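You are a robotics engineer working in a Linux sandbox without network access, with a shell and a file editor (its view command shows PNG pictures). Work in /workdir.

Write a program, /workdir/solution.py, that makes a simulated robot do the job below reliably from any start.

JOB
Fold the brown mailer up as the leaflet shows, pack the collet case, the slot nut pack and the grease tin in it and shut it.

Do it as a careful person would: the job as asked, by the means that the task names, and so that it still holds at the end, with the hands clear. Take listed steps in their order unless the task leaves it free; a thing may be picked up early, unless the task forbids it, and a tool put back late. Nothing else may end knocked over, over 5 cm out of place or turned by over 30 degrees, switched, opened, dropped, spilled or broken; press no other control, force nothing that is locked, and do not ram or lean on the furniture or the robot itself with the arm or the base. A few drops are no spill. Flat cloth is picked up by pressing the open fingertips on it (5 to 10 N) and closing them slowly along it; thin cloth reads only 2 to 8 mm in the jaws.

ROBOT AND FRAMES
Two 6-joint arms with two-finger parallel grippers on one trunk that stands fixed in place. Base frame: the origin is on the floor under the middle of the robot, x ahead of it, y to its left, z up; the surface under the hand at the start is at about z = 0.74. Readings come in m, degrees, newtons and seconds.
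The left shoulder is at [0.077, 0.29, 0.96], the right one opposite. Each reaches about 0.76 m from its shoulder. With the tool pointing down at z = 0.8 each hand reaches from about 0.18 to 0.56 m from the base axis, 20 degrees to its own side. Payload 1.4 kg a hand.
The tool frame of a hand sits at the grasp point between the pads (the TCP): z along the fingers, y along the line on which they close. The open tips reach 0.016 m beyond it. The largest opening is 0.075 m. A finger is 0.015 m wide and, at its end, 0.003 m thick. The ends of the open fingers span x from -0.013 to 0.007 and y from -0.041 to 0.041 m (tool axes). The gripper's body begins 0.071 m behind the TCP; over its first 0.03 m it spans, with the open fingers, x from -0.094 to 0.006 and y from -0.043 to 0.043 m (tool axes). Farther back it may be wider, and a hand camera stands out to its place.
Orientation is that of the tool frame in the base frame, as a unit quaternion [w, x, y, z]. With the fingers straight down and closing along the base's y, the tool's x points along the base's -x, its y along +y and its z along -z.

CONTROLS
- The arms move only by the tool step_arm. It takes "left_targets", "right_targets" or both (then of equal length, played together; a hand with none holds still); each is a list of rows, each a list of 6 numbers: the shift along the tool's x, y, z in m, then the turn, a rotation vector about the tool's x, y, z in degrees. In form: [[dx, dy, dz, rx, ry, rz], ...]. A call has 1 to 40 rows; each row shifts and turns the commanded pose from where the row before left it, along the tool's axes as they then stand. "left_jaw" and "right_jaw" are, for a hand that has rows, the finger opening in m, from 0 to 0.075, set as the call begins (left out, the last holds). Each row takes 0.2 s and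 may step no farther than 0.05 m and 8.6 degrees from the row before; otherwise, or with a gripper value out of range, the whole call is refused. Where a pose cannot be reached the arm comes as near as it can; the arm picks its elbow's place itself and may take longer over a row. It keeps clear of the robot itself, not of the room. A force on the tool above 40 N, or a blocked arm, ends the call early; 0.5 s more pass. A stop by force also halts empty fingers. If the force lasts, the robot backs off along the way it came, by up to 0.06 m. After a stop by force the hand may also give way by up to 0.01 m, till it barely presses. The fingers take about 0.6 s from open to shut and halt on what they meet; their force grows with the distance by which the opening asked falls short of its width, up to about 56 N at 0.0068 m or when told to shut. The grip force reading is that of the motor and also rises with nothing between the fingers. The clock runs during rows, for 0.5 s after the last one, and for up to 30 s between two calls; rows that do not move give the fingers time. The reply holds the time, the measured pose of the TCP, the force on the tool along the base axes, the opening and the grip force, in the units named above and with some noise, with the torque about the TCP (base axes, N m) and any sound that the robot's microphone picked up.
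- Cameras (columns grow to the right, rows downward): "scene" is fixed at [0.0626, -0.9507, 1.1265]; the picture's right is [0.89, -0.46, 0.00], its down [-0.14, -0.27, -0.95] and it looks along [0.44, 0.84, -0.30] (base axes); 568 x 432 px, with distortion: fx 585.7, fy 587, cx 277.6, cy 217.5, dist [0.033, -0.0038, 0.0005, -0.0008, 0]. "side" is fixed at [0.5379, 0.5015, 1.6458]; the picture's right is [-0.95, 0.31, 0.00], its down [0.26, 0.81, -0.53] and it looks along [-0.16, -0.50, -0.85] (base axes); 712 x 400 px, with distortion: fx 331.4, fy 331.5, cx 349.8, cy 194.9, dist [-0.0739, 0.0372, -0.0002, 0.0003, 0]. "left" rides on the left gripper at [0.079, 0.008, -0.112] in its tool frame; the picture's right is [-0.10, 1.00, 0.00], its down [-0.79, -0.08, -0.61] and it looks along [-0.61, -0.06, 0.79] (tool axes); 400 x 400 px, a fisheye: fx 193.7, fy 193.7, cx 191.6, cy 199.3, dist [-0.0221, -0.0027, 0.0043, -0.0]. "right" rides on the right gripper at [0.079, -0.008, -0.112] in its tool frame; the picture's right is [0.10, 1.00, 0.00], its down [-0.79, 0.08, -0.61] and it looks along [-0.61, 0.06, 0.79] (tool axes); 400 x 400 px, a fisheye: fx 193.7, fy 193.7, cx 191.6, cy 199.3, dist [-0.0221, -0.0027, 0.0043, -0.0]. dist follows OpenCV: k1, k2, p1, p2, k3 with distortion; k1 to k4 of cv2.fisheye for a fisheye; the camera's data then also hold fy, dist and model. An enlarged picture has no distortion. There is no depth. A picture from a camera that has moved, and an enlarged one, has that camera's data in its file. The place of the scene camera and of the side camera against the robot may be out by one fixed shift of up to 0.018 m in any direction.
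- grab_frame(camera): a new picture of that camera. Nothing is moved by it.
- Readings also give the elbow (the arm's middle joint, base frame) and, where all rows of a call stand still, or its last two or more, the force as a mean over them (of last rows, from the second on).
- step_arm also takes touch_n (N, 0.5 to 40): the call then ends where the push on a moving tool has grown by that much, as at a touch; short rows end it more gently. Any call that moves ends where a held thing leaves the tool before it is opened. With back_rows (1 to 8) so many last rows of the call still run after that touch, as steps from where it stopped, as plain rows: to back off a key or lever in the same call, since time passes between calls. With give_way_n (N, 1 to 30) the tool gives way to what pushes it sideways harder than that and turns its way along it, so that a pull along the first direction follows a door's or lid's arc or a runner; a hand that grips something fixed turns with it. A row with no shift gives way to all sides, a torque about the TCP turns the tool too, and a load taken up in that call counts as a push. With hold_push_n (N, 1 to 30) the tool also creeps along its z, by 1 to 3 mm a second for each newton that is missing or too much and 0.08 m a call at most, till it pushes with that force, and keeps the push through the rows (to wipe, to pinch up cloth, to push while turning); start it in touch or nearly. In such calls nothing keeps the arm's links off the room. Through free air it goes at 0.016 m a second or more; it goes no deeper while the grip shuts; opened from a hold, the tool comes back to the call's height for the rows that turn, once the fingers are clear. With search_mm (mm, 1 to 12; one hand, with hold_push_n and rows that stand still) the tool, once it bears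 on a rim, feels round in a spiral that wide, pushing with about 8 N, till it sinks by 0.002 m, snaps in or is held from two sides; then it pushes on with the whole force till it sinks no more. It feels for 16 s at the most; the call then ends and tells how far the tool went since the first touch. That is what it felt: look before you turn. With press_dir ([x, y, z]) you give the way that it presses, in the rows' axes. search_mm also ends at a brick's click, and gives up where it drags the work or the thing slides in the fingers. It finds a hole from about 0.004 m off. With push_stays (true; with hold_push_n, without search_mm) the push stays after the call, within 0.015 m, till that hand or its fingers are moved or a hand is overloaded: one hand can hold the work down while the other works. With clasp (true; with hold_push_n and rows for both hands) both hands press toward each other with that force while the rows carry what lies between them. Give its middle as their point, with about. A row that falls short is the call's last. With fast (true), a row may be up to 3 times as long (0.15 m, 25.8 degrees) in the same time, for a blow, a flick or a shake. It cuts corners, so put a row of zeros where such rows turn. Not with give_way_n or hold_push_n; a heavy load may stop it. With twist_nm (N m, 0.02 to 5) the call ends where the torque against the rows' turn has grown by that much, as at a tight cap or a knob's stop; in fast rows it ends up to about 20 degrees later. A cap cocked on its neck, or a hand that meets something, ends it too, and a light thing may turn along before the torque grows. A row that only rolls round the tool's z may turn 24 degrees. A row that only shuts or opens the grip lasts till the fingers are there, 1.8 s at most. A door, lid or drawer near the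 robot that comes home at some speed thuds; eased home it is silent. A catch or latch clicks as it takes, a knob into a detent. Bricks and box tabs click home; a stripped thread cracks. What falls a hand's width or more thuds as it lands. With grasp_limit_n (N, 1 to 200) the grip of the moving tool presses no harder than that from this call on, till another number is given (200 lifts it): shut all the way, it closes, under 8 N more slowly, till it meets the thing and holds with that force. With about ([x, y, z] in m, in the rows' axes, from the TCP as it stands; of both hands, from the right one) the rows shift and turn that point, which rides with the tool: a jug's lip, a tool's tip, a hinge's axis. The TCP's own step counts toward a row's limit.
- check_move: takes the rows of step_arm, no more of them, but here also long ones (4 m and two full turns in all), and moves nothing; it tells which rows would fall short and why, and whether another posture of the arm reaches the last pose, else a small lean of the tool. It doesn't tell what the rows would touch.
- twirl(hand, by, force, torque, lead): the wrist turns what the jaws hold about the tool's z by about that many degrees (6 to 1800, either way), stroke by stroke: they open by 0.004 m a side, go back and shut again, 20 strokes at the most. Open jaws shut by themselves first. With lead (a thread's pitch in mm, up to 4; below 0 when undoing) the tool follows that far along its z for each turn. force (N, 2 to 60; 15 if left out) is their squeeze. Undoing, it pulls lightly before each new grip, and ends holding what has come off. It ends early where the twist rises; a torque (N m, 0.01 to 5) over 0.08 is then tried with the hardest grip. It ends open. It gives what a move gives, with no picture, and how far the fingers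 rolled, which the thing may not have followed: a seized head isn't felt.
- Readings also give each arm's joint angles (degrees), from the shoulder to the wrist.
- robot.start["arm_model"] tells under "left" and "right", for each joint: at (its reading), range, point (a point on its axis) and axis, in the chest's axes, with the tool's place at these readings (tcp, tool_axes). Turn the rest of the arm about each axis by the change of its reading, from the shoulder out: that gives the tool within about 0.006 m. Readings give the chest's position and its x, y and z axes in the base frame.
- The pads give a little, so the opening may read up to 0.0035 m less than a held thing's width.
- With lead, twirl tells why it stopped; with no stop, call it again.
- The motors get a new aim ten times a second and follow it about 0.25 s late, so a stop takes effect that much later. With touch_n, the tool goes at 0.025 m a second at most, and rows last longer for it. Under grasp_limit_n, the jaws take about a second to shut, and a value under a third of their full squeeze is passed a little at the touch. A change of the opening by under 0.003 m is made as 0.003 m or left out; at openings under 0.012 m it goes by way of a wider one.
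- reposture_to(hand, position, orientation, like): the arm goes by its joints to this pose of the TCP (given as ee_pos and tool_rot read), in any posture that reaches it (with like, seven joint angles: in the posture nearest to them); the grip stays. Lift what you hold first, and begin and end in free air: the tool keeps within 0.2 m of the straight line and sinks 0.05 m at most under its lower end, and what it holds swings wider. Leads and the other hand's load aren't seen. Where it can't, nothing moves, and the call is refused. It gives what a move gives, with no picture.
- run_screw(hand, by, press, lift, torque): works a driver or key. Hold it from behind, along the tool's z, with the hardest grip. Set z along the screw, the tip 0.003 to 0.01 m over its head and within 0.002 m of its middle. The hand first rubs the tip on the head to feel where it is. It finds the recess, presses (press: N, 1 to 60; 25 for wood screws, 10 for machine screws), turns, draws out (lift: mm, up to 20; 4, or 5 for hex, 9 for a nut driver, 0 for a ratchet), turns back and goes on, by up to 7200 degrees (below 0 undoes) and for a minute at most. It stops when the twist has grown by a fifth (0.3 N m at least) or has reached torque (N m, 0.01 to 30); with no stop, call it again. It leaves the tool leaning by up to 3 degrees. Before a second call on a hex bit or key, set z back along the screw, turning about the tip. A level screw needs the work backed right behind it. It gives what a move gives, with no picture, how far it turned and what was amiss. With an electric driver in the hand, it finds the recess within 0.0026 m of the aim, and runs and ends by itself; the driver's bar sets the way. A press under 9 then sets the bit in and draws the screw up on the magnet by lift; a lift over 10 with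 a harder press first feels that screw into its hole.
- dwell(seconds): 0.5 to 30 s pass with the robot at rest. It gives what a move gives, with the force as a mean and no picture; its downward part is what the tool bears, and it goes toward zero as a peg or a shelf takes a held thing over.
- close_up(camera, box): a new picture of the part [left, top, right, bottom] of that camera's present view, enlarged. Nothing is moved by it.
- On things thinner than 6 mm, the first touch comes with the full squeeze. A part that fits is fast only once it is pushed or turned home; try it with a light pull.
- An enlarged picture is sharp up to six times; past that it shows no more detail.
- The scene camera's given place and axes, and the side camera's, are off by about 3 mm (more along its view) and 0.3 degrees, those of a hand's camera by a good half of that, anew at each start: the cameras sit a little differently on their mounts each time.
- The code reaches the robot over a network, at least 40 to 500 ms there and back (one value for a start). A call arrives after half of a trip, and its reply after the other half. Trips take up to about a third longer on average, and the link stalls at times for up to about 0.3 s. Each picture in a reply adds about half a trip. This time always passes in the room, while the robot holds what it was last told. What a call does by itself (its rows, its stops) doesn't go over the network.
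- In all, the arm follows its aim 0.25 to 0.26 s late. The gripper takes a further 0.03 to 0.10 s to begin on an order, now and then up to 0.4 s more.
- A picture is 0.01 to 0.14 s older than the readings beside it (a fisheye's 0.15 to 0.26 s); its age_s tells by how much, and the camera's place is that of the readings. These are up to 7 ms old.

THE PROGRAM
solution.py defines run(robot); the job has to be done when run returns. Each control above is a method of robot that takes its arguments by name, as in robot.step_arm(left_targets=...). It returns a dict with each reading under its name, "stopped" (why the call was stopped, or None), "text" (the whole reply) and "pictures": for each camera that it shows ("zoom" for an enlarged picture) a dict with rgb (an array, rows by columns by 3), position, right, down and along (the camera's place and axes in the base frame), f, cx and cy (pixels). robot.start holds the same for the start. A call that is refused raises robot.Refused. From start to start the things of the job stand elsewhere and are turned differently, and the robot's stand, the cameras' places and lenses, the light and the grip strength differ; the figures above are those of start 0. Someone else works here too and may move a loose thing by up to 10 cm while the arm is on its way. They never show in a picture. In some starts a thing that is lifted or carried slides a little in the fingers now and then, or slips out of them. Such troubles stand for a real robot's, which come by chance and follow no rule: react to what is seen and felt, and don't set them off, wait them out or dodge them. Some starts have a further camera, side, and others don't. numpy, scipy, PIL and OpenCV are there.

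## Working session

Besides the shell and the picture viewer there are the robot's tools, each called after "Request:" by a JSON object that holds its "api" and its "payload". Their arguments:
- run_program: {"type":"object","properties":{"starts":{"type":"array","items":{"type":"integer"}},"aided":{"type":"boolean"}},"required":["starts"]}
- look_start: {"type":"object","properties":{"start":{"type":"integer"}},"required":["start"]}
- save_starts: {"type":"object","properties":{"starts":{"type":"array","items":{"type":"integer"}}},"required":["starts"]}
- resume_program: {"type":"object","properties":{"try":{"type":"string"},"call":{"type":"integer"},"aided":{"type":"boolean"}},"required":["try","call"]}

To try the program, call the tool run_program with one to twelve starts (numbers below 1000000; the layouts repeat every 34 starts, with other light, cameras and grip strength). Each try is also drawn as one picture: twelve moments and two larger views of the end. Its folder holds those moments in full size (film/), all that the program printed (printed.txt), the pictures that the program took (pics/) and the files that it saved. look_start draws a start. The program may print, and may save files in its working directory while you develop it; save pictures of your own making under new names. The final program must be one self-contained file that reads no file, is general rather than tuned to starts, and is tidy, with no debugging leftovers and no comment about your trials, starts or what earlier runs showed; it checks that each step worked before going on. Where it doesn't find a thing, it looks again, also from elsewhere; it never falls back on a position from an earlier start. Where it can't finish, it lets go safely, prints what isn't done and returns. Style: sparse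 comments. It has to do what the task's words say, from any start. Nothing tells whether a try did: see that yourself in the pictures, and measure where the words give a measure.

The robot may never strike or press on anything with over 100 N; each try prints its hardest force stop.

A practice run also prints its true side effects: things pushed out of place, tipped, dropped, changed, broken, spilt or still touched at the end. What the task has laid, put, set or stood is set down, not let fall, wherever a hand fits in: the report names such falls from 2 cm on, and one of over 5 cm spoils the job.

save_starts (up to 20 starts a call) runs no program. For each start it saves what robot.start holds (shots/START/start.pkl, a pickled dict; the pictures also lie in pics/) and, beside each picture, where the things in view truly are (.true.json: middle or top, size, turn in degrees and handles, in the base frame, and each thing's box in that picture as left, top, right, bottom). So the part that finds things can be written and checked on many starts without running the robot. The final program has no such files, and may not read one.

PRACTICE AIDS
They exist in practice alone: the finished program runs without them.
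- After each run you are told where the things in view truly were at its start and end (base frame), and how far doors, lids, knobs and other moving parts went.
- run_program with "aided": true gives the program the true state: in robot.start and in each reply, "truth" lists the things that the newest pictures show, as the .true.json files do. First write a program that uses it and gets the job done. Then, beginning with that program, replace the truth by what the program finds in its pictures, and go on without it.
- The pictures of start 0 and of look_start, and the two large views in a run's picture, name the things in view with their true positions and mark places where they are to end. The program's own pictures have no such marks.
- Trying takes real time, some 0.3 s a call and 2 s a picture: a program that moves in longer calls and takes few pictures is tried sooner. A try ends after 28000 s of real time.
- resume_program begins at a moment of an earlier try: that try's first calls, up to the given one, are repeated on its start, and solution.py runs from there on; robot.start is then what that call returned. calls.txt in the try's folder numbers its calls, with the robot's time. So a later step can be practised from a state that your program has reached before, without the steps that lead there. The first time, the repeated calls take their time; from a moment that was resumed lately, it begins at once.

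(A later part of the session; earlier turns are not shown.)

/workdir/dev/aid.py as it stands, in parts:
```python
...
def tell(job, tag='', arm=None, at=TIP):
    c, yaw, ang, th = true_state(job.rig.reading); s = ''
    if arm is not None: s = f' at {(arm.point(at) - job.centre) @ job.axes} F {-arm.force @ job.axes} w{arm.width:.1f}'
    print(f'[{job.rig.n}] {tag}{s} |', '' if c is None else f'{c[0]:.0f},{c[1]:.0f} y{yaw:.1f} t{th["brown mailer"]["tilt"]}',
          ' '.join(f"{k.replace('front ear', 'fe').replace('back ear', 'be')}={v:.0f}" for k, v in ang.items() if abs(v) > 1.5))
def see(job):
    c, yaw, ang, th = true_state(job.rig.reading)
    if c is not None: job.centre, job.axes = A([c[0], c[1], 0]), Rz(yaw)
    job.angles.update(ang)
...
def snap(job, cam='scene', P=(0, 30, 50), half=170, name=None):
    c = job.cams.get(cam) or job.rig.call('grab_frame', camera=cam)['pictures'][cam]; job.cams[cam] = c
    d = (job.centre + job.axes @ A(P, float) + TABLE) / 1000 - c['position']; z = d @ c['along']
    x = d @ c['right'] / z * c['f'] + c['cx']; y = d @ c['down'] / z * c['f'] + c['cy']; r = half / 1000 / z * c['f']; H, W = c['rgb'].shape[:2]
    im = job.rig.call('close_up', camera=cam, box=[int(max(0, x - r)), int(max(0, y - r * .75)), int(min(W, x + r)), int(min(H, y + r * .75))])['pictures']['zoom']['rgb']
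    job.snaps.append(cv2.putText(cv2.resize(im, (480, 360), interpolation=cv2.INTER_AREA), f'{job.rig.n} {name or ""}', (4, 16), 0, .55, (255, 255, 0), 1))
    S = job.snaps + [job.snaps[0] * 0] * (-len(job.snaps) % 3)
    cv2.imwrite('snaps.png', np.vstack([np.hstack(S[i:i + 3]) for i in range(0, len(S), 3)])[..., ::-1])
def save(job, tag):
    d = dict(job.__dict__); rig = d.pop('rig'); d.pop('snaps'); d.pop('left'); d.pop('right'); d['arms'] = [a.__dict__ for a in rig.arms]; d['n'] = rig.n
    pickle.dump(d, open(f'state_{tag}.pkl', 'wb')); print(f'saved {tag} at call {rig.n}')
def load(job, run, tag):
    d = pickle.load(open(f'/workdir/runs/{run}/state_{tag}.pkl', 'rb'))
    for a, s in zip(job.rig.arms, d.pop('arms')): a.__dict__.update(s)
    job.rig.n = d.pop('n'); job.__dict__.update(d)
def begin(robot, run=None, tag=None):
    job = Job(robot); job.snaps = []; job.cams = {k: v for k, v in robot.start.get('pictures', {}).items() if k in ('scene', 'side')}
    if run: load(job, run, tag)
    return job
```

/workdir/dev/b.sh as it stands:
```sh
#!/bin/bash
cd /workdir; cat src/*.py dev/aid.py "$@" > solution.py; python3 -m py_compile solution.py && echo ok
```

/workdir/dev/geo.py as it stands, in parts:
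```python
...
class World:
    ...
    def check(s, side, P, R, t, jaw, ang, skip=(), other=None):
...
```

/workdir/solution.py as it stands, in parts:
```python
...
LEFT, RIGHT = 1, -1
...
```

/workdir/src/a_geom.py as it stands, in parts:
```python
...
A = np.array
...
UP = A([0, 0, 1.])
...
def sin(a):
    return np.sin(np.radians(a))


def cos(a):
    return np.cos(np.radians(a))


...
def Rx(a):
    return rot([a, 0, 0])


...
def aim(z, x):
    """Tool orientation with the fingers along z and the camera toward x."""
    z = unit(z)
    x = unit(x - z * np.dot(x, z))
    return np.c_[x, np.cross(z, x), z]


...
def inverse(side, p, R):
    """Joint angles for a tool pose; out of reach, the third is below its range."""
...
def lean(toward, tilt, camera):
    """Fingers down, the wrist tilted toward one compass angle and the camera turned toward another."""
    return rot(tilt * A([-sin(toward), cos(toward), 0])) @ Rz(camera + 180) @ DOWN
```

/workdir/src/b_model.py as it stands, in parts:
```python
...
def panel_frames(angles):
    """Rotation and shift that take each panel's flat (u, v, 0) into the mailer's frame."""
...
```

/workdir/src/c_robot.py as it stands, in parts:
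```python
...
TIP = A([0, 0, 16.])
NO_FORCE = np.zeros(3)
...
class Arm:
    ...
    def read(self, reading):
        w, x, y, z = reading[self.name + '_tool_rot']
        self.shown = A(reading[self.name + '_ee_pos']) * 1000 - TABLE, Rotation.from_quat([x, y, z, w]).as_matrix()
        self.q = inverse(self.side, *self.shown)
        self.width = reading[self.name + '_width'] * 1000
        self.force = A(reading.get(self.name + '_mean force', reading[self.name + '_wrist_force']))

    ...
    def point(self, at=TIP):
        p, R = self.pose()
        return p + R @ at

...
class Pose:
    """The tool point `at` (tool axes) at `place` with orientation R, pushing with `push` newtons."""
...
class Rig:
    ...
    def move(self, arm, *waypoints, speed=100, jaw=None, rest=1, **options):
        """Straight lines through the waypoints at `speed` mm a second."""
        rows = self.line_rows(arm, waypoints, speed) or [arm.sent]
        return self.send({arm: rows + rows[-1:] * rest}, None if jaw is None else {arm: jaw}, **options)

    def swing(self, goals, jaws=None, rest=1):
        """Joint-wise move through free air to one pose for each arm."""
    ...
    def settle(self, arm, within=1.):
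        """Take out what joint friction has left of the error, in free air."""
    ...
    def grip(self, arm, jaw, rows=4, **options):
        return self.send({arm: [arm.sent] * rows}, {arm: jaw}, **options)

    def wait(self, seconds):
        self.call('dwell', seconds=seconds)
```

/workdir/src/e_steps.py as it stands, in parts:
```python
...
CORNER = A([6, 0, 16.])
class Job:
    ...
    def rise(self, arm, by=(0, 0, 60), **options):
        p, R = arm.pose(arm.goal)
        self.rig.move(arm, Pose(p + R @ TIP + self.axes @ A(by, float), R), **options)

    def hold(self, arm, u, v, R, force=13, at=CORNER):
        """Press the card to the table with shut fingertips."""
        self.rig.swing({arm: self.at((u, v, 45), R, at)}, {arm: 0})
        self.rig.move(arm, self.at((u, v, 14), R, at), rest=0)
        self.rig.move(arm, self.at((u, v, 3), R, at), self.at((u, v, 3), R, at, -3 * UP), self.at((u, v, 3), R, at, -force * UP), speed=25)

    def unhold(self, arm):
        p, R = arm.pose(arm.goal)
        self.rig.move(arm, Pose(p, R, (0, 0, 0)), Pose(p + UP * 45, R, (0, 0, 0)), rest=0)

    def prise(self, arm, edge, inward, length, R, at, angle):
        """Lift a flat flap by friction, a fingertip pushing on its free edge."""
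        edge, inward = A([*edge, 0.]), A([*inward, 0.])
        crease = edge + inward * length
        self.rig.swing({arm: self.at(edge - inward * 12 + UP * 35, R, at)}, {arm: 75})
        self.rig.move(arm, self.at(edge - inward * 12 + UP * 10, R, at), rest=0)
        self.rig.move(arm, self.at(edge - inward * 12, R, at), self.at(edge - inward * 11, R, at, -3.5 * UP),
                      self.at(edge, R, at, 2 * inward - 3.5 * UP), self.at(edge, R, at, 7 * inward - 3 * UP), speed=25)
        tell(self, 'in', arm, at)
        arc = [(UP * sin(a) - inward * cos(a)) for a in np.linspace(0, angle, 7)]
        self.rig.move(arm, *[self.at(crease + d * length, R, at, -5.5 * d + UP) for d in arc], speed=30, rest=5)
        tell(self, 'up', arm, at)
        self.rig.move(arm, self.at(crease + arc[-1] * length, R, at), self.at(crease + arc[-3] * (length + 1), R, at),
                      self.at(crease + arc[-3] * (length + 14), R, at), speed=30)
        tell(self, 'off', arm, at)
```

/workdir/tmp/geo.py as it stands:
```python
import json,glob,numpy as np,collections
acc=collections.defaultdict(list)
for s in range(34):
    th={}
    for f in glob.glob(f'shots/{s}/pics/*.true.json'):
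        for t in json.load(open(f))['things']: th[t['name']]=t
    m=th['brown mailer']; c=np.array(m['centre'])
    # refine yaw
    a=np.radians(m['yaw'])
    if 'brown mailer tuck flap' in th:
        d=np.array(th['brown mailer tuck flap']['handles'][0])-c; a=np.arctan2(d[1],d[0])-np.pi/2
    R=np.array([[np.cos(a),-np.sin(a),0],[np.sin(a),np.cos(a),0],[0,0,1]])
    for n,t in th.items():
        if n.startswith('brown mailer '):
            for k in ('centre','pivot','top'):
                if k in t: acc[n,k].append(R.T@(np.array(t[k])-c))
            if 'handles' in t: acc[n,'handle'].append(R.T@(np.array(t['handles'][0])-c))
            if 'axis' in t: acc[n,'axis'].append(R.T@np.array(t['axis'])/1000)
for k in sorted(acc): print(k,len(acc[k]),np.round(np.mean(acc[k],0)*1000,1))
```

```bash
cd /workdir; for r in 009 011 012; do echo == $r; cut -c1-120 runs/${r}_start9/printed.txt | head -24; done
```

```text
== 009
[0.358, 0.008, 0.741] y-91.0 t0 
(0, 0, -5) [62.7 23.   6.6] [-0.4  0.1  4.3]
(0, 0, -10) [63.1 22.8  5.3] [-0.2  0.8  9.5]
(3, 0, -12) [65.7 23.9  4.5] [-2.1  1.1 12.7]
(0, 3, -12) [64.7 24.9  4.9] [ 1.7 -2.5 13.3]
(-3, 0, -12) [62.2 22.6  5.3] [ 3.4  1.  12. ]
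(0, -3, -12) [63.7 20.3  4.6] [ 0.5  3.1 12.7]
(0, 0, -15) [63.5 22.5  4.3] [ 0.4 -0.4 15.1]
down [ -45.8 -119.9   -0.1] [ 0.  -0.1  0.6] y-91.0 t0 
in [ -49.5 -105.     2.1] [-1.5 -5.6  0.3] y-92.0 t0 
arc10 [ -53.4 -100.6    6. ] [-0.4 -3.4 -2.3] y-94.0 t0 fw=4
arc20 [-45.3 -82.5  19. ] [ 0.7  0.1 -1. ] y-94.0 t0 fw=1
arc30 [-41.9 -76.5  25.3] [ 0.2 -0.  -0.6] y-94.0 t0 fw=1
arc45 [-43.8 -68.9  34. ] [ 0.1 -0.1 -0.9] y-94.0 t0 fw=1
arc60 [-45.3 -60.1  41.5] [-0.6 -0.7 -0.8] y-94.0 t0 fw=1
off [ -50.2 -125.3   46.7] [ 1.   0.8 -0.9] y-94.0 t0 fw=1
arc80 [-45.4 -32.   37.5] [-0.1 -0.5 -0.4] y-94.0 t0 fw=1
back [-48.5 -68.7  14.2] [-0.   0.2  0.8] y-94.0 t0 fw=1
arc95 [-45.8 -20.6  41.2] [-0.6 -0.7 -0. ] y-94.0 t0 fw=1
back [-48.  -68.   16.8] [0.3 0.4 0.9] y-94.0 t0 fw=1
arc110 [-44.7 -11.8  43.2] [-0.8 -1.   0. ] y-94.0 t0 fw=1
back [-47.3 -70.2  14.4] [-0.2  0.6  0.4] y-94.0 t0 fw=1
arc125 [-46.9  -6.5  36.4] [-0.9 -1.   0.6] y-94.0 t0 fw=1
back [-48.1 -69.1  16.4] [-0.2 -0.2  1.1] y-94.0 t0 fw=1
== 011
[0.358, 0.008, 0.741] y-91.0 t0 
down [-219.    -0.8   -0.6] [ 0.1 -0.3  4.1] y-91.0 t0 
in [-199.1   -2.5   -0.1] [-6.1 -2.1  2.8] y-91.0 t0 
up [-198.7   -2.4    2.3] [-6.   0.1 -1.1] y-91.0 t0 low=1
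up [-198.    -2.4   13.7] [-5.3  0.1 -0.7] y-91.0 t0 liw=3 lwt=3 low=4
up [-196.2   -2.4   24.3] [-4.5 -0.4 -0. ] y-91.0 t0 liw=6 lwt=7 low=6
up [-192.9   -2.3   34.6] [-3.9  0.3 -0.3] y-91.0 t0 liw=9 lwt=9 low=9
up [-186.7   -2.3   46.5] [-3.9  0.3 -0.2] y-91.0 t0 liw=13 lwt=14 low=12
up [-164.7   -5.9   61.2] [-1.1  0.  -0.6] y-91.0 t0 lwt=7 liw=-2
off [-225.6    1.2   56. ] [ 0.   1.7 -0.5] y-91.0 t0 liw=-2 lwt=7
== 012
/workdir/runs/012_start9 True
[0.358, 0.008, 0.741] y-91.0 t0 liw=-2 lwt=7
down [-223.6    0.2    1.9] [ 0.  -0.2  0.3] y-91.0 t0 liw=-2 lwt=7
in [-199.1   -1.3    2.8] [-3.4 -0.   0.9] y-91.0 t0 liw=-1 lwt=7
tilt [-192.7   -2.     8.6] [-0.6 -1.   0.5] y-91.0 t0 liw=2 lwt=11 low=3
tilt [-178.4   -4.7   12.8] [-1.3  0.3 -1. ] y-91.0 t0 liw=4 lwt=16 low=6
tilt [-149.8   -3.8   16. ] [-1.5  1.6 -0.9] y-91.0 t0 liw=8 lwt=21 low=13
out [-216.3   -1.5   14.3] [ 0.6 -1.3  0.4] y-91.0 t0 liw=1 lwt=10 low=1
out [-235.6   -5.9   49. ] [ 0.3 -0.3 -0.8] y-91.0 t0 liw=1 lwt=10 low=1
under [-196.    -5.9    3.9] [-0.4  0.8 -0.6] y-91.0 t0 liw=1 lwt=10 low=1
under [-192.9   -4.8    3.5] [-14.7  -1.4   7.1] y-91.0 t0 liw=2 lwt=11
  stopped: stopped in row 2 (right hand): the force on the tool passed its limit at 40 N (the readings are from after th
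arc45 [-195.9   -5.     3.5] [-1.   0.4  0.5] y-91.0 t0 liw=1 lwt=10
back [-143.6    4.4   10.4] [-4.2 -0.3  1.5]  y-92.0 t0 liw=6 lwt=18 low=1
arc60 [-102.6   -0.3   46.2] [-2.   0.4 -1. ]  y-92.0 t0 liw=5 lwt=18 low=32 row=1
back [-127.3   -0.4   15.9] [ 0.  -0.8  0.8]  y-92.0 t0 liw=3 lwt=13 low=17 row=1
arc75 [-94.6  -0.9  48. ] [-2.2  0.7 -1.3]  y-92.0 t0 liw=3 lwt=16 low=39 row=1
back [-126.8   -0.2   15.3] [ 0.3 -0.5  0.5]  y-92.0 t0 liw=2 lwt=11 low=18 row=1
arc90 [-85.2  -1.   47.2] [-2.3  1.  -0.7]  y-92.0 t0 liw=2 lwt=13 low=46 row=1
back [-127.7   -1.3   13.7] [ 0.6 -1.2  0.8]  y-92.0 t0 liw=1 lwt=10 low=20 row=1
arc105 [-80.8  -2.5  49.1] [-7.1  0.8  4.6]  y-92.0 t0 liw=1 lwt=13 low=50 row=1
back [-126.1   -0.7   15.3] [ 0.3 -0.8  0.7]  y-92.0 t0 liw=1 lwt=10 low=24 row=1
arc120 [-69.1  -2.4  55.8] [-7.8 -0.5  9.4]  y-92.0 t0 lwt=12 liw=1 low=63 row=1
back [-124.2   -1.2   17.5] [ 0.3 -0.5  0.3]  y-92.0 t0 liw=1 lwt=10 low=29 row=1
```

```bash
cd /workdir; python3 - <<'EOF'
s=open('src/e_steps.py').read()
a=s.index("        arc = [(UP")
s=s[:a]+'''        arc = [(UP * sin(a) - inward * cos(a), UP * cos(a) + inward * sin(a)) for a in np.linspace(0, angle, 7)]
        turn = 110 / length
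        self.rig.move(arm, *[self.at(crease + d * length, R, at, turn * n - 7 * d) for d, n in arc], speed=30, rest=5)
        tell(self, 'up', arm, at)
        self.rig.move(arm, self.at(crease + arc[-1][0] * length, R, at), self.at(crease + arc[-2][0] * (length + 16), R, at), speed=30)
        tell(self, 'off', arm, at)

    def on_panel(self, name, angles, place, R, at=TIP, push=NO_FORCE):
        """A pose given in the flat frame of a panel."""
        turn, shift = panel_frames(angles)[name]
        return self.at(turn @ A(place, float) + shift, turn @ R, at, turn @ A(push, float))

    def fork(self, back, lid, wing, skew, push=0, shift=(0, 0, 0)):
        pose = self.on_panel('wingL', dict(back=back, lid=lid, wingL=wing), (-90, 158, 0),
                             aim((cos(skew), sin(skew), 0), A([0, -1, 0])), TIP, (0, 0, push))
        pose.place += self.axes @ shift
        return pose
'''
open('src/e_steps.py','w').write(s)
EOF
cat > dev/x1.py <<'EOF'
def run(robot):
    job = begin(robot); rig = job.rig; L, R = rig.arms; see(job)
    for a in rig.arms: a.fix = pickle.load(open('/workdir/tmp/fix9.pkl', 'rb'))[a.name]
    rig.swing({L: job.at((-170, 100, 150), lean(-90, 20, -90)), R: job.at((100, 100, 150), lean(-45, 40, -90))})
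    job.hold(R, 10, 160, lean(-45, 28, -90)); tell(job, 'hold', R, CORNER)
    at = A([6, 37.5, 16])
    job.prise(L, (-125.8, 168), (1, 0), 44, Rx(20) @ lean(180, 15, -90), at, 45)
    job.rise(L, (-20, 0, 20))
    first = (9, 0, 33, 10)
    rig.swing({L: job.fork(*first, shift=(-45, 0, 30))}, {L: 40})
    rig.move(L, job.fork(*first, shift=(-45, 0, 2)), speed=40); rig.settle(L); tell(job, 'low', L, A([0, 23, 16]))
    rig.move(L, job.fork(*first), speed=40); tell(job, 'under', L, A([0, 23, 16]))
    job.unhold(R); job.hold(R, 10, -42, lean(-75, 38, -8), 16); tell(job, 'hold', R, CORNER)
    save(job, 'a'); snap(job, 'side', (-100, 150, 20), 150)
    rig.grip(L, 4); tell(job, 'shut', L)
    for p in ((30, -8, 25, 0, 2), (60, -15, 22, -5, 3), (85, -20, 18, -12, 3), (100, -22, 16, -16, 3),(115, -25, 14, -20, 3), (128, -27, 11, -22, 3), (140, -30, 8, -24, 4)):
        rig.move(L, job.fork(*p), speed=50); tell(job, f'{p}', L)
        if p[0] in (60, 100, 140): snap(job)
    rig.wait(8); tell(job, 'waited', L)
    for p in ((115, -20, 14, -20, 0), (85, -12, 18, -12, 0)):
        rig.move(L, job.fork(*p), speed=50); tell(job, f'{p}', L)
    rig.grip(L, 30); tell(job, 'open', L)
    rig.move(L, job.fork(85, -12, 18, -12, shift=(-60, -15, 15))); tell(job, 'out', L); snap(job)
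    save(job, 'b')
EOF
dev/b.sh dev/x1.py
```

```text
ok
```

Request:
{"api": "run_program", "payload": {"starts": [9], "aided": true}}

```text
start 9: the program ran to its end; ended at 75 s after 36 calls; force stops 0; side effects: none; picture: runs/020_start9/film.png
truly, at the start (base frame, m): brown mailer middle [0.358, 0.008, 0.741], turned -91.0 degrees; collet case middle [0.331, -0.247, 0.75], turned 106.0 degrees; brown mailer inside top [0.362, 0.008, 0.743], turned -91.0 degrees; slot nut pack middle [0.457, -0.354, 0.751], turned -76.0 degrees; grease tin middle [0.347, 0.286, 0.749], turned -118.0 degrees; brown mailer right inner wall middle [0.354, -0.171, 0.741], turned to 0.0 degrees (shut 90.0, open 0.0); brown mailer right wall top middle [0.354, -0.142, 0.741], turned to 0.0 degrees (shut 90.0, open 0.0); brown mailer left front ear middle [0.281, 0.123, 0.741], turned to -0.0 degrees (shut 90.0, open 0.0); brown mailer left outer wall middle [0.361, 0.128, 0.741], turned to -0.0 degrees (shut 90.0, open 0.0); brown mailer left wall top middle [0.361, 0.158, 0.741], turned to 0.0 degrees (shut 90.0, open 0.0); brown mailer right outer wall middle [0.355, -0.112, 0.741], turned to -0.0 degrees (shut 90.0, open 0.0); brown mailer left inner wall middle [0.362, 0.187, 0.741], turned to 0.0 degrees (shut 90.0, open 0.0); brown mailer front wall middle [0.278, 0.01, 0.741], turned to 0.0 degrees (shut 90.0, open 0.0); brown mailer right front ear middle [0.276, -0.104, 0.741], turned to -0.0 degrees (shut 90.0, open 0.0); brown mailer right back ear middle [0.434, -0.107, 0.741], turned to 0.0 degrees (shut 90.0, open 0.0); brown mailer left back ear middle [0.44, 0.12, 0.741], turned to 0.0 degrees (shut 90.0, open 0.0)
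truly, at the end (base frame, m): brown mailer middle [0.326, -0.015, 0.741], turned -89.0 degrees; collet case middle [0.329, -0.256, 0.75], turned 102.0 degrees; brown mailer inside top [0.33, -0.015, 0.743], turned -89.0 degrees; slot nut pack middle [0.457, -0.354, 0.751], turned -76.0 degrees; grease tin middle [0.347, 0.286, 0.749], turned -118.0 degrees; brown mailer front wall middle [0.245, -0.017, 0.742], turned to 1.2 degrees (shut 90.0, open 0.0); brown mailer back wall middle [0.395, -0.014, 0.764], turned to 55.7 degrees (shut 90.0, open 0.0); brown mailer left lid wing middle [0.434, 0.087, 0.832], turned to 12.6 degrees (shut 90.0, open 0.0); brown mailer left outer wall middle [0.324, 0.104, 0.742], turned to 0.1 degrees (shut 90.0, open 0.0); brown mailer left front ear middle [0.245, 0.097, 0.742], turned to 0.1 degrees (shut 90.0, open 0.0); brown mailer left back ear middle [0.392, 0.099, 0.762], turned to 0.0 degrees (shut 90.0, open 0.0); brown mailer left wall top middle [0.323, 0.134, 0.742], turned to -0.0 degrees (shut 90.0, open 0.0); brown mailer right outer wall middle [0.328, -0.135, 0.742], turned to 0.0 degrees (shut 90.0, open 0.0); brown mailer right front ear middle [0.248, -0.13, 0.742], turned to 0.8 degrees (shut 90.0, open 0.0); brown mailer lid middle [0.438, -0.014, 0.829], turned to 1.1 degrees (shut 90.0, open 0.0); brown mailer left inner wall middle [0.323, 0.164, 0.742], turned to -0.0 degrees (shut 90.0, open 0.0)
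truly, parts that move: brown mailer right inner wall turns from 90 (shut) to 0 (open) degrees: 0 at the start, 0 to 0 on the way, 0 at the end; brown mailer right wall top turns from 90 (shut) to 0 (open) degrees: 0 at the start, 0 to 0.1 on the way, 0.1 at the end; brown mailer left front ear turns from 90 (shut) to 0 (open) degrees: -0 at the start, -0 to 0.1 on the way, 0.1 at the end; brown mailer left outer wall turns from 90 (shut) to 0 (open) degrees: -0 at the start, -0 to 0.2 on the way, 0.1 at the end; brown mailer left wall top turns from 90 (shut) to 0 (open) degrees: 0 at the start, 0 to 0 on the way, -0 at the end; brown mailer right outer wall turns from 90 (shut) to 0 (open) degrees: -0 at the start, -0 to 0.9 on the way, 0 at the end; brown mailer left inner wall turns from 90 (shut) to 0 (open) degrees: 0 at the start, 0 to 0 on the way, -0 at the end; brown mailer front wall turns from 90 (shut) to 0 (open) degrees: 0 at the start, 0 to 11.3 on the way, 1.2 at the end
[4] hold at [ 13.7 157.8  -1.7] F [  0.1  -0.4 -13.1] w0.0 | 358,8 y-91.2 t0 
[7] in at [-122.2  164.3   -0.2] F [ 6.6  1.5 -3. ] w75.0 | 358,8 y-91.2 t0 
[8] up at [-117.8  164.2   18.4] F [ 7.1 -0.3  0.2] w75.0 | 358,8 y-91.2 t0 wingL=24
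[9] off at [-130.6  167.2   33.8] F [-0.7 -1.5  0.3] w75.0 | 358,8 y-91.2 t0 wingL=7
[13] low at [-146.   159.4    4.2] F [-0.4  1.7  0.1] w40.0 | 358,8 y-91.2 t0 wingL=7
[14] under at [-114.9  161.9    0.4] F [ 2.7 -0.1 -0.5] w40.1 | 358,8 y-91.2 t0 wingL=17
[18] hold at [ 11.9 -45.7  -2.2] F [  0.1  -1.  -14.6] w0.0 | 353,-1 y-92.3 t0 wingL=12 back=2
saved a at call 18
[20] shut at [-91.9 156.4  19.1] F [ 0.6  0.1 -0.7] w4.7 | 352,-1 y-92.5 t0 wingL=28 lid=3 back=3
  [21] stopped: stopped in row 4 (left hand): the held thing left the tool; the commanded pose is now the measured one
[21] (30, -8, 25, 0, 2) at [-93.1 149.5  37.2] F [-0.1 -0.3 -0.1] w4.6 | 352,-1 y-92.4 t2 wingL=26 front=2 back=5 lid=5
[22] (60, -15, 22, -5, 3) at [-93.1 121.1  92.4] F [ 2.5 -4.2  0.1] w4.7 | 350,-2 y-92.9 t11 wingL=28 front=11 back=19 lid=10
[24] (85, -20, 18, -12, 3) at [-92.9  84.3 111.6] F [ 2.5 -3.3 -0.1] w4.4 | 350,-3 y-92.8 t10 wingL=26 front=9 back=46 lid=11
[25] (100, -22, 16, -16, 3) at [-92.2  56.5 111.3] F [ 3.2 -4.4  0. ] w4.6 | 348,-5 y-92.8 t6 wingL=25 front=6 back=66 lid=8
[27] (115, -25, 14, -20, 3) at [-91.5  27.  104. ] F [ 1.9 -1.7  0.3] w4.4 | 339,-9 y-91.1 t2 wingL=20 front=2 back=83 lid=7
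[28] (128, -27, 11, -22, 3) at [-87.7   3.4  98.9] F [ 0.1 -1.9 -1.2] w4.6 | 325,-15 y-88.8 t0 wingL=13 back=89 lid=8
[29] (140, -30, 8, -24, 4) at [-86.1 -16.8  90.9] F [ 3.7 -0.1 -5.4] w4.6 | 325,-15 y-88.8 t0 wingL=11 back=102 lid=8
[31] waited at [-85.9 -17.7  90.6] F [ 3.1  0.  -5.6] w4.7 | 325,-15 y-88.8 t0 wingL=11 back=103 lid=7
[32] (115, -20, 14, -20, 0) at [-88.1  17.   97.7] F [0.1 1.5 0.2] w4.4 | 325,-15 y-88.8 t0 wingL=12 back=84 lid=5
[33] (85, -12, 18, -12, 0) at [-87.   56.5  96.7] F [-0.6  2.5  1.2] w4.2 | 327,-16 y-89.6 t2 wingL=13 back=62 lid=3
[34] open at [-88.1  66.5 102.9] F [-0.3  1.1 -0.3] w30.2 | 326,-16 y-88.9 t0 wingL=13 back=57
[35] out at [-148.8   54.9  120.1] F [ 0.8 -0.6  1.3] w30.2 | 326,-15 y-88.9 t0 back=56 wingL=13
saved b at call 36
```

```bash
cd /workdir
cat > tmp/t2.py <<'EOF'
exec(open('/workdir/dev/geo.py').read())
def pose(ang,beta,pt=(-90,158)):
    R,t=panel_frames(ang)['wingL']; z=A([cos(beta),sin(beta),0]); x=A([0,-1,0])
    return R@[*pt,0]+t, R@aim(z,x)
for th in (60,90,110,125,140):
  print('theta',th)
  for beta in (-50,-40,-30,-20,-10):
        row=[]
        for phi in (-30,-20,-10,0,10,20):
            ang=dict(back=th,lid=4,wingL=phi); P,R=pose(ang,beta)
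            o=min((World(x,40).check(LEFT,P,R,TIP,3,ang,skip=[('f','wingL'),('f','lid'),'tip'])[0] for x in (350,430)))
            row.append(f'{o[0]:4.0f} {o[1][:10]:10s}')
        print('  ',f'{beta:3d}',' '.join(row))
EOF
python3 tmp/t2.py
```

```text
theta 60
   -50 -122 joint      -103 joint       -83 joint       -63 joint       -45 joint       -28 joint     
   -40 -128 joint      -105 joint       -79 joint       -53 joint       -27 joint         5 fm-tuck   
   -30 -135 joint      -108 joint       -76 joint       -42 joint        17 joint        19 fm-tuck   
   -20 -140 joint      -111 joint       -76 joint       -33 joint        20 joint        27 joint     
   -10 -141 joint      -113 joint       -81 joint       -27 joint        12 joint        21 joint     
theta 90
   -50   -1 fp-tuck      -1 fp-tuck      -1 fp-tuck      -0 fm-tuck      -1 fm-tuck      -1 fm-tuck   
   -40   -3 joint         5 fp-tuck       5 fp-tuck       6 fm-tuck       5 fm-tuck       5 fm-tuck   
   -30  -20 joint         1 joint        18 joint        20 fm-tuck      20 fm-tuck      19 fm-tuck   
   -20  -39 joint       -14 joint         6 joint        18 joint        22 joint        27 joint     
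   -10  -53 joint       -46 joint       -17 joint         8 joint        12 joint        18 joint     
theta 110
   -50   -1 fp-tuck      -1 fp-tuck      -1 fp-tuck      -0 fm-tuck      -1 fm-tuck      -1 fm-tuck   
   -40    1 joint         5 fp-tuck       5 fp-tuck       6 fp-tuck       5 fm-tuck       5 fm-tuck   
   -30  -10 joint         3 joint        19 joint        20 fm-tuck      17 joint        10 joint     
   -20  -24 joint       -12 joint         7 joint        19 joint        17 joint         0 joint     
   -10  -41 joint       -34 joint       -17 joint         8 joint         6 joint       -32 joint     
theta 125
   -50   -1 fp-tuck      -1 fp-tuck      -1 fp-tuck      -0 fm-tuck      -1 fm-tuck      -1 fm-tuck   
   -40    3 joint         5 fp-tuck       5 fp-tuck       6 fp-tuck       3 joint        -5 joint     
   -30   -8 joint         4 joint        19 joint        10 joint         3 joint       -29 joint     
   -20  -22 joint       -10 joint         8 joint        13 joint       -11 joint       -48 joint     
   -10  -40 joint       -33 joint       -17 joint         8 joint       -35 joint       -66 joint     
theta 140
   -50   -1 fp-tuck      -1 fp-tuck      -1 fp-tuck      -8 joint       -32 joint       -50 joint     
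   -40    4 joint         5 joint        -0 joint       -18 joint       -48 joint       -67 joint     
   -30   -6 joint         5 joint         3 joint       -18 joint       -53 joint       -74 joint     
   -20  -20 joint        -9 joint         8 joint       -10 joint       -55 joint       -78 joint     
   -10  -38 joint       -32 joint       -17 joint         6 joint       -67 joint       -87 joint     
```

```bash
cd /workdir; python3 - <<'EOF'
s=open('src/e_steps.py').read()
a=s.index("        arc = [(UP"); b=s.index("    def on_panel")
s=s[:a]+'''
        def arc(a, radius=length, press=0., turn=0.):
            out, up = UP * sin(a) - inward * cos(a), UP * cos(a) + inward * sin(a)
            return self.at(crease + out * radius, R, at, turn * up - press * out)

        now, turn = 0., 100 / length
        for _ in range(9):
            self.rig.move(arm, arc(now + 8, length, 6, turn), speed=30, rest=2)
            off = self.local(arm.point(at)) - crease
            before, now = now, np.degrees(np.arctan2(off[2], -off @ inward))
            tell(self, f'up {now:.0f}', arm, at)
            if now > angle or np.hypot(off[2], off @ inward) < length * .75 - 2:
                break
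            turn += 25 / length * (now < before + 5)
        self.rig.move(arm, arc(now - 3), arc(now - 10, length + 16), speed=30)
        tell(self, 'off', arm, at)

    def local(self, point):
        return (point - self.centre) @ self.axes

'''+s[b:]
s=s.replace("(-90, 158, 0)","(-102, 160, 0)").replace("def fork(self, back, lid, wing, skew, push=0, shift=(0, 0, 0)):","def fork(self, back, lid, wing, skew, push=0, down=0, shift=(0, 0, 0)):").replace("        pose.place += self.axes @ shift\n","        pose.place += self.axes @ shift\n        pose.push -= UP * down\n")
open('src/e_steps.py','w').write(s)
EOF
cat > dev/x1.py <<'EOF'
def run(robot):
    job = begin(robot); rig = job.rig; L, R = rig.arms; see(job)
    for a in rig.arms: a.fix = pickle.load(open('/workdir/tmp/fix9.pkl', 'rb'))[a.name]
    rig.swing({L: job.at((-170, 100, 150), lean(-90, 20, -90)), R: job.at((100, 100, 150), lean(-45, 40, -90))})
    job.hold(R, 10, 160, lean(-45, 28, -90)); tell(job, 'hold', R, CORNER)
    at = A([6, 37.5, 16])
    job.prise(L, (-125.8, 168), (1, 0), 44, Rx(20) @ lean(180, 15, -90), at, 33)
    job.rise(L, (-20, 0, 20))
    first = (0, 0, 33, 10)
    rig.swing({L: job.fork(*first, shift=(-38, 0, 30))}, {L: 24})
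    rig.move(L, job.fork(*first, shift=(-38, 0, 3)), speed=40); rig.settle(L); tell(job, 'low', L, A([0, 15, 16]))
    rig.move(L, job.fork(*first, shift=(0, 0, 1)), speed=40); tell(job, 'under', L, A([0, 15, 16]))
    rig.grip(L, 0); tell(job, 'shut', L)
    job.unhold(R); job.hold(R, 0, -15, lean(-75, 35, -8), 20); tell(job, 'hold', R, CORNER)
    save(job, 'a')
    for p in ((25, 3, 25, 0, 2), (60, 4, 15, -15, 2), (85, 4, 5, -23, 2)):
        rig.move(L, job.fork(*p), speed=50); tell(job, f'{p}', L)
    job.unhold(R); job.hold(R, 10, -45, lean(-75, 38, -8), 20); tell(job, 'hold', R, CORNER)
    for p in ((100, 4, 0, -27, 2), (110, 4, -3, -28, 1, 3)):
        rig.move(L, job.fork(*p), speed=50); tell(job, f'{p}', L)
    snap(job)
    p, O = R.pose(R.goal); rig.move(R, Pose(p + O @ CORNER, O, CORNER), job.at((40, -70, 12), O, CORNER), job.at((190, -70, 40), O, CORNER)); tell(job, 'gone', L)
    for p in ((125, 4, -6, -27, 0, 3.5), (140, 6, -10, -24, 0, 3.5)):
        rig.move(L, job.fork(*p), speed=50); tell(job, f'{p}', L)
    snap(job)
    rig.wait(8); tell(job, 'waited', L)
    for p in ((120, 0, -6, -27, 0, 1), (100, 0, -3, -27), (80, 0, 3, -23)):
        rig.move(L, job.fork(*p), speed=50); tell(job, f'{p}', L)
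    rig.grip(L, 30); tell(job, 'open', L)
    rig.move(L, job.fork(80, 0, 3, -23, shift=(-60, 0, 25))); tell(job, 'out', L); snap(job)
    save(job, 'b')
EOF
dev/b.sh dev/x1.py
```

```text
ok
```

Request:
{"api": "run_program", "payload": {"starts": [9], "aided": true}}

```text
start 9: the program ran to its end; ended at 96 s after 45 calls; force stops 0; side effects: none; picture: runs/021_start9/film.png
truly, at the start (base frame, m): brown mailer middle [0.358, 0.008, 0.741], turned -91.0 degrees; collet case middle [0.331, -0.247, 0.75], turned 106.0 degrees; brown mailer inside top [0.362, 0.008, 0.743], turned -91.0 degrees; slot nut pack middle [0.457, -0.354, 0.751], turned -76.0 degrees; grease tin middle [0.347, 0.286, 0.749], turned -118.0 degrees; brown mailer right inner wall middle [0.354, -0.171, 0.741], turned to 0.0 degrees (shut 90.0, open 0.0); brown mailer right wall top middle [0.354, -0.142, 0.741], turned to 0.0 degrees (shut 90.0, open 0.0); brown mailer left front ear middle [0.281, 0.123, 0.741], turned to -0.0 degrees (shut 90.0, open 0.0); brown mailer left outer wall middle [0.361, 0.128, 0.741], turned to -0.0 degrees (shut 90.0, open 0.0); brown mailer left wall top middle [0.361, 0.158, 0.741], turned to 0.0 degrees (shut 90.0, open 0.0); brown mailer right outer wall middle [0.355, -0.112, 0.741], turned to -0.0 degrees (shut 90.0, open 0.0); brown mailer left inner wall middle [0.362, 0.187, 0.741], turned to 0.0 degrees (shut 90.0, open 0.0); brown mailer front wall middle [0.278, 0.01, 0.741], turned to 0.0 degrees (shut 90.0, open 0.0); brown mailer right front ear middle [0.276, -0.104, 0.741], turned to -0.0 degrees (shut 90.0, open 0.0); brown mailer right back ear middle [0.434, -0.107, 0.741], turned to 0.0 degrees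 (shut 90.0, open 0.0); brown mailer left back ear middle [0.44, 0.12, 0.741], turned to 0.0 degrees (shut 90.0, open 0.0)
truly, at the end (base frame, m): brown mailer middle [0.402, -0.009, 0.741], turned -77.0 degrees; collet case middle [0.331, -0.247, 0.75], turned 106.0 degrees; brown mailer inside top [0.405, -0.008, 0.743], turned -77.0 degrees; slot nut pack middle [0.457, -0.354, 0.751], turned -76.0 degrees; grease tin middle [0.347, 0.286, 0.749], turned -118.0 degrees; brown mailer front wall middle [0.323, -0.027, 0.742], turned to 1.1 degrees (shut 90.0, open 0.0); brown mailer left lid wing middle [0.492, 0.116, 0.828], turned to 3.3 degrees (shut 90.0, open 0.0); brown mailer left front ear middle [0.299, 0.083, 0.743], turned to 1.3 degrees (shut 90.0, open 0.0); brown mailer left back ear middle [0.443, 0.117, 0.762], turned to 0.1 degrees (shut 90.0, open 0.0); brown mailer left outer wall middle [0.374, 0.108, 0.742], turned to 0.9 degrees (shut 90.0, open 0.0); brown mailer right front ear middle [0.35, -0.138, 0.742], turned to 0.9 degrees (shut 90.0, open 0.0); brown mailer left wall top middle [0.368, 0.137, 0.742], turned to 0.0 degrees (shut 90.0, open 0.0); brown mailer back wall middle [0.47, 0.007, 0.763], turned to 53.5 degrees (shut 90.0, open 0.0); brown mailer left inner wall middle [0.361, 0.165, 0.743], turned to 0.0 degrees (shut 90.0, open 0.0); brown mailer right outer wall middle [0.429, -0.126, 0.742], turned to 0.7 degrees (shut 90.0, open 0.0); brown mailer lid middle [0.516, 0.017, 0.826], turned to -0.5 degrees (shut 90.0, open 0.0)
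truly, parts that move: brown mailer right inner wall turns from 90 (shut) to 0 (open) degrees: 0 at the start, 0 to 0 on the way, 0 at the end; brown mailer right wall top turns from 90 (shut) to 0 (open) degrees: 0 at the start, 0 to 0 on the way, 0 at the end; brown mailer left front ear turns from 90 (shut) to 0 (open) degrees: -0 at the start, -0 to 1.3 on the way, 1.3 at the end; brown mailer left outer wall turns from 90 (shut) to 0 (open) degrees: -0 at the start, -0 to 1 on the way, 0.9 at the end; brown mailer left wall top turns from 90 (shut) to 0 (open) degrees: 0 at the start, 0 to 0 on the way, 0 at the end; brown mailer right outer wall turns from 90 (shut) to 0 (open) degrees: -0 at the start, -0 to 0.8 on the way, 0.7 at the end; brown mailer left inner wall turns from 90 (shut) to 0 (open) degrees: 0 at the start, 0 to 0 on the way, 0 at the end; brown mailer front wall turns from 90 (shut) to 0 (open) degrees: 0 at the start, 0 to 1.8 on the way, 1.1 at the end
10
[11] up 16 at [-120.9  163.2   11.3] F [6.4 1.6 1.5] w75.0 | 358,8 y-91.2 t0 wingL=14
[12] up 21 at [-119.9  163.2   14.4] F [6.2 0.5 1.5] w75.0 | 358,8 y-91.2 t0 wingL=18
[13] up 27 at [-118.   163.    18.6] F [6.7 1.3 0.3] w75.0 | 358,8 y-91.2 t0 wingL=24
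[14] up 35 at [-115.7  163.    23.3] F [ 7.2  1.3 -0.6] w75.0 | 358,8 y-91.2 t0 wingL=32
[15] off at [-137.7  166.1   21.4] F [-0.3 -1.1  0.2] w75.0 | 358,8 y-91.2 t0 wingL=11
[18] low at [-145.   160.     3.8] F [-0.7  0.6 -0.2] w24.2 | 358,8 y-91.2 t0 wingL=11
[19] under at [-113.6  161.    -0.5] F [ 1.2 -2.3  0.9] w24.2 | 358,8 y-91.2 t0 wingL=15
[20] shut at [-103.7  161.7   13.9] F [ 2.6 -0.1 -0.9] w2.0 | 358,8 y-91.2 t0 wingL=33
[24] hold at [  4.6 -20.   -3.4] F [  0.1   0.  -19.3] w0.0 | 358,6 y-91.3 t0 wingL=33
saved a at call 24
[25] (25, 3, 25, 0, 2) at [-101.8  146.3   49.6] F [-1.9 -2.   3.3] w2.2 | 358,6 y-91.3 t0 wingL=27 back=18 lid=6
[26] (60, 4, 15, -15, 2) at [-105.8   98.8   93.4] F [ 2.7 -3.3  2.7] w2.2 | 358,6 y-91.9 t0 wingL=17 back=58 lid=5
[27] (85, 4, 5, -23, 2) at [-108.1   57.6  102.3] F [ 3.4 -4.   4.4] w2.2 | 358,5 y-92.0 t0 wingL=8 back=85 lid=3
[31] hold at [ 13.9 -50.3  -2.8] F [  0.1  -1.6 -19. ] w0.0 | 346,-1 y-92.9 t2 wingL=7 front=2 back=80 lid=6
[32] (100, 4, 0, -27, 2) at [-102.6   26.3  102.2] F [ 0.1 -2.5  2.5] w2.2 | 346,-1 y-92.8 t1 wingL=2 front=2 back=95 lid=5
[33] (110, 4, -3, -28, 1, 3) at [-105.2    8.5   95.4] F [ 1.8 -2.6 -1.9] w2.2 | 344,0 y-91.9 t0 wingL=-2 back=107 lid=5
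[35] gone at [-105.2    8.5   95.4] F [ 1.6 -2.4 -1.5] w2.2 | 344,0 y-91.9 t0 wingL=-2 back=106 lid=5
[36] (125, 4, -6, -27, 0, 3.5) at [-104.7    5.9   95.7] F [ 1.5 -0.9 -1.7] w2.2 | 343,-1 y-91.2 t0 wingL=-3 back=107 lid=6
[37] (140, 6, -10, -24, 0, 3.5) at [-105.     6.2   95.4] F [ 1.5  0.  -2.5] w2.2 | 343,-1 y-91.2 t0 wingL=-3 back=107 lid=6
[39] waited at [-104.9    6.    95.3] F [ 1.2 -1.4 -1.8] w2.2 | 343,-1 y-91.2 t0 wingL=-3 back=107 lid=6
[40] (120, 0, -6, -27, 0, 1) at [-111.4   60.1  106.9] F [-1.5  1.7  0.1] w2.0 | 358,9 y-93.2 t2 wingL=5 back=83 lid=5
[41] (100, 0, -3, -27) at [-118.    95.6   95. ] F [-0.5  1.3  0.8] w2.0 | 370,8 y-89.5 t1 wingL=5 lid=3 back=68
[42] (80, 0, 3, -23) at [-122.8  126.4   79.1] F [-1.2  2.7  0.2] w2.0 | 400,-9 y-76.9 t2 back=54
[43] open at [-122.2  127.    80.3] F [-0.6  1.5 -0.3] w30.0 | 402,-9 y-76.5 t0 wingL=3 back=54
[44] out at [-184.   129.7  105.6] F [ 0.1 -0.8  0.5] w30.0 | 402,-9 y-76.6 t0 wingL=3 back=54
saved b at call 45
```

```bash
cd /workdir; cat > dev/x2.py <<'EOF'
def run(robot):
    job = begin(robot, '021_start9', 'a'); rig = job.rig; L, R = rig.arms
    for p in ((25, 3, 25, 0, 2), (60, 4, 15, -15, 2), (85, 4, 5, -23, 2), (100, 4, 0, -27, 2)):
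        rig.move(L, job.fork(*p), speed=50)
    for p in ((110, 4, -3, -28, 1, 3), (125, 4, -6, -27, 0, 3.5)):
        if p[0] == 110: job.unhold(R); job.rise(R, (150, -60, 0))
        rig.move(L, job.fork(*p), speed=50); tell(job, f'{p}', L); print(rig.reading['text'][:900]); print(L.goal, inverse(LEFT, *L.sent), L.q)
    snap(job, 'scene', (-100, 0, 130), 220); snap(job, 'side', (-150, 0, 130), 220)
EOF
dev/b.sh dev/x2.py
```

```text
ok
```

Request:
{"api": "resume_program", "payload": {"try": "021_start9", "call": 24, "aided": true}}

```text
start 9: the program ran to its end; ended at 69 s after 10 calls; force stops 0; side effects: mailer left dust is still touched; picture: runs/022_start9/film.png
truly, at the start (base frame, m): brown mailer middle [0.358, 0.008, 0.741], turned -91.0 degrees; collet case middle [0.331, -0.247, 0.75], turned 106.0 degrees; brown mailer inside top [0.362, 0.008, 0.743], turned -91.0 degrees; slot nut pack middle [0.457, -0.354, 0.751], turned -76.0 degrees; grease tin middle [0.347, 0.286, 0.749], turned -118.0 degrees; brown mailer right inner wall middle [0.354, -0.171, 0.741], turned to 0.0 degrees (shut 90.0, open 0.0); brown mailer right wall top middle [0.354, -0.142, 0.741], turned to 0.0 degrees (shut 90.0, open 0.0); brown mailer left front ear middle [0.281, 0.123, 0.741], turned to -0.0 degrees (shut 90.0, open 0.0); brown mailer left outer wall middle [0.361, 0.128, 0.741], turned to -0.0 degrees (shut 90.0, open 0.0); brown mailer left wall top middle [0.361, 0.158, 0.741], turned to 0.0 degrees (shut 90.0, open 0.0); brown mailer right outer wall middle [0.355, -0.112, 0.741], turned to -0.0 degrees (shut 90.0, open 0.0); brown mailer left inner wall middle [0.362, 0.187, 0.741], turned to 0.0 degrees (shut 90.0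, open 0.0); brown mailer front wall middle [0.278, 0.01, 0.741], turned to 0.0 degrees (shut 90.0, open 0.0); brown mailer right front ear middle [0.276, -0.104, 0.741], turned to -0.0 degrees (shut 90.0, open 0.0); brown mailer right back ear middle [0.434, -0.107, 0.741], turned to 0.0 degrees (shut 90.0, open 0.0); brown mailer left back ear middle [0.44, 0.12, 0.741], turned to 0.0 degrees (shut 90.0, open 0.0)
truly, at the end (base frame, m): brown mailer middle [0.338, -0.002, 0.741], turned -94.0 degrees; collet case middle [0.331, -0.247, 0.75], turned 106.0 degrees; brown mailer inside top [0.342, -0.002, 0.743], turned -94.0 degrees; slot nut pack middle [0.457, -0.354, 0.751], turned -76.0 degrees; grease tin middle [0.347, 0.286, 0.749], turned -118.0 degrees; brown mailer left lid wing middle [0.343, 0.099, 0.832], turned to -3.1 degrees (shut 90.0, open 0.0); brown mailer right lid wing middle [0.329, -0.103, 0.831], turned to 0.1 degrees (shut 90.0, open 0.0); brown mailer right front ear middle [0.251, -0.11, 0.742], turned to 0.1 degrees (shut 90.0, open 0.0); brown mailer left back ear middle [0.388, 0.108, 0.764], turned to 0.1 degrees (shut 90.0, open 0.0); brown mailer right wall top middle [0.328, -0.152, 0.742], turned to -0.0 degrees (shut 90.0, open 0.0); brown mailer right outer wall middle [0.33, -0.122, 0.742], turned to 0.0 degrees (shut 90.0, open 0.0); brown mailer left outer wall middle [0.346, 0.118, 0.742], turned to 0.4 degrees (shut 90.0, open 0.0); brown mailer right inner wall middle [0.326, -0.181, 0.742], turned to -0.0 degrees (shut 90.0, open 0.0); brown mailer left wall top middle [0.348, 0.147, 0.742], turned to -0.0 degrees (shut 90.0, open 0.0); brown mailer left inner wall middle [0.35, 0.177, 0.742], turned to -0.0 degrees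 (shut 90.0, open 0.0); brown mailer right back ear middle [0.372, -0.118, 0.764], turned to 0.1 degrees (shut 90.0, open 0.0)
truly, parts that move: brown mailer right inner wall turns from 90 (shut) to 0 (open) degrees: 0 at the start, 0 to 0 on the way, -0 at the end; brown mailer right wall top turns from 90 (shut) to 0 (open) degrees: 0 at the start, 0 to 0 on the way, -0 at the end; brown mailer left front ear turns from 90 (shut) to 0 (open) degrees: -0 at the start, -0 to -0 on the way, 0 at the end; brown mailer left outer wall turns from 90 (shut) to 0 (open) degrees: -0 at the start, -0 to 0.4 on the way, 0.4 at the end; brown mailer left wall top turns from 90 (shut) to 0 (open) degrees: 0 at the start, 0 to 0 on the way, -0 at the end; brown mailer right outer wall turns from 90 (shut) to 0 (open) degrees: -0 at the start, -0 to 0.1 on the way, 0 at the end; brown mailer left inner wall turns from 90 (shut) to 0 (open) degrees: 0 at the start, 0 to 0 on the way, -0 at the end; brown mailer front wall turns from 90 (shut) to 0 (open) degrees: 0 at the start, 0 to 0.1 on the way, 0.1 at the end
[31] (110, 4, -3, -28, 1, 3) at [-103.     6.8   96.1] F [ 1.  -1.8 -1.3] w2.2 | 340,-2 y-91.8 t0 wingL=-2
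t: 66.0
left_ee_pos: [0.3674, 0.1217, 0.847]
left_tool_rot: [0.464, 0.69, 0.493, -0.255]
left_wrist_force: [1.8, 1.0, 1.3]
left_moment: [-0.33, 0.09, -0.06]
left_width: 0.0022
left_gripper_force: 60.3
left_joint angles: [10.3, 13.7, 0.0, 141.7, -6.3, 30.8, -80.6]
left_elbow: [0.141, 0.2849, 1.2172]
right_ee_pos: [0.2693, -0.1356, 0.8026]
right_tool_rot: [0.275, -0.595, 0.748, -0.107]
right_wrist_force: [0.3, 1.0, -0.5]
right_moment: [-0.01, -0.04, -0.03]
right_width: 0.0
right_gripper_force: 44.6
right_joint angles: [54.7, 3.8, 0.0, 154.7, -6.9, 110.1, -27.3]
right_elbow: [0.082, -0.2691, 1.223]
left joints allow a turn about the tool's z of: [30.0, -210.0]
chest position: [0.0, -0.0001, 0.96]
chest axes: [[1.0, 0.0, 0.0], [0.0, 1.0, 0.0], [0.0, 0.0, 1.0]]
[ 10.3  13.7 141.2  -7.8  31.1 -81.8] [ 10.6  13.5 142.7  -5.5  33.4 -81.7] [ 10.2  13.6 141.6  -6.1  30.8 -80.8]
[32] (125, 4, -6, -27, 0, 3.5) at [-103.1  -13.5   85.7] F [ 3.1  2.1 -4.9] w2.2 | 338,-2 y-93.9 t0 wingL=-3
t: 67.8
left_ee_pos: [0.3452, 0.1222, 0.8357]
left_tool_rot: [0.521, 0.73, 0.407, -0.171]
left_wrist_force: [-2.0, 3.1, 4.9]
left_moment: [-0.12, 0.09, 0.05]
left_width: 0.0022
left_gripper_force: 59.9
left_joint angles: [11.4, 13.4, 0.0, 155.9, -30.5, 32.0, -86.8]
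left_elbow: [0.1388, 0.2841, 1.217]
right_ee_pos: [0.2693, -0.1357, 0.8026]
right_tool_rot: [0.275, -0.595, 0.748, -0.107]
right_wrist_force: [-0.4, 0.9, -0.6]
right_moment: [-0.01, 0.03, -0.03]
right_width: 0.0
right_gripper_force: 43.6
right_joint angles: [54.7, 3.8, 0.0, 154.7, -7.0, 110.1, -27.3]
right_elbow: [0.082, -0.2691, 1.223]
left joints allow a turn about the tool's z of: [30.0, -220.0]
chest position: [-0.0001, -0.0001, 0.96]
chest axes: [[1.0, 0.0, 0.0001], [0.0, 1.0, -0.0001], [-0.0001, 0.0001, 1.0]]
[ 11.7  13.6 155.7 -31.6  32.7 -87.8] [ 12.   14.9 156.8 -29.4  35.2 -87.8] [ 11.4  13.3 156.  -30.5  32.  -86.8]
```

```bash
cd /workdir; ls runs/021_start9/film | tr '\n' ' '; sed -n 30,42p runs/021_start9/calls.txt | tr '\n' ';'; python3 - <<'EOF'
import cv2, numpy as np
a=cv2.imread('/workdir/runs/021_start9/snaps.png'); b=cv2.imread('/workdir/runs/022_start9/snaps.png')
cv2.imwrite('/workdir/tmp/a.png',np.vstack([a,b]))
EOF
```

```text
00_0s.png 01_6s.png 02_18s.png 03_24s.png 04_30s.png 05_44s.png 06_50s.png 07_61s.png 08_67s.png 09_74s.png 10_91s.png 11_96s.png 30 62.2 s step_arm;31 66.8 s step_arm;32 68.8 s step_arm;33 70.3 s step_arm;34 70.6 s close_up;35 73.7 s step_arm;36 74.7 s step_arm;37 75.6 s step_arm;38 75.9 s close_up;39 84.8 s dwell;40 87.1 s step_arm;41 89.3 s step_arm;42 91.5 s step_arm;
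```

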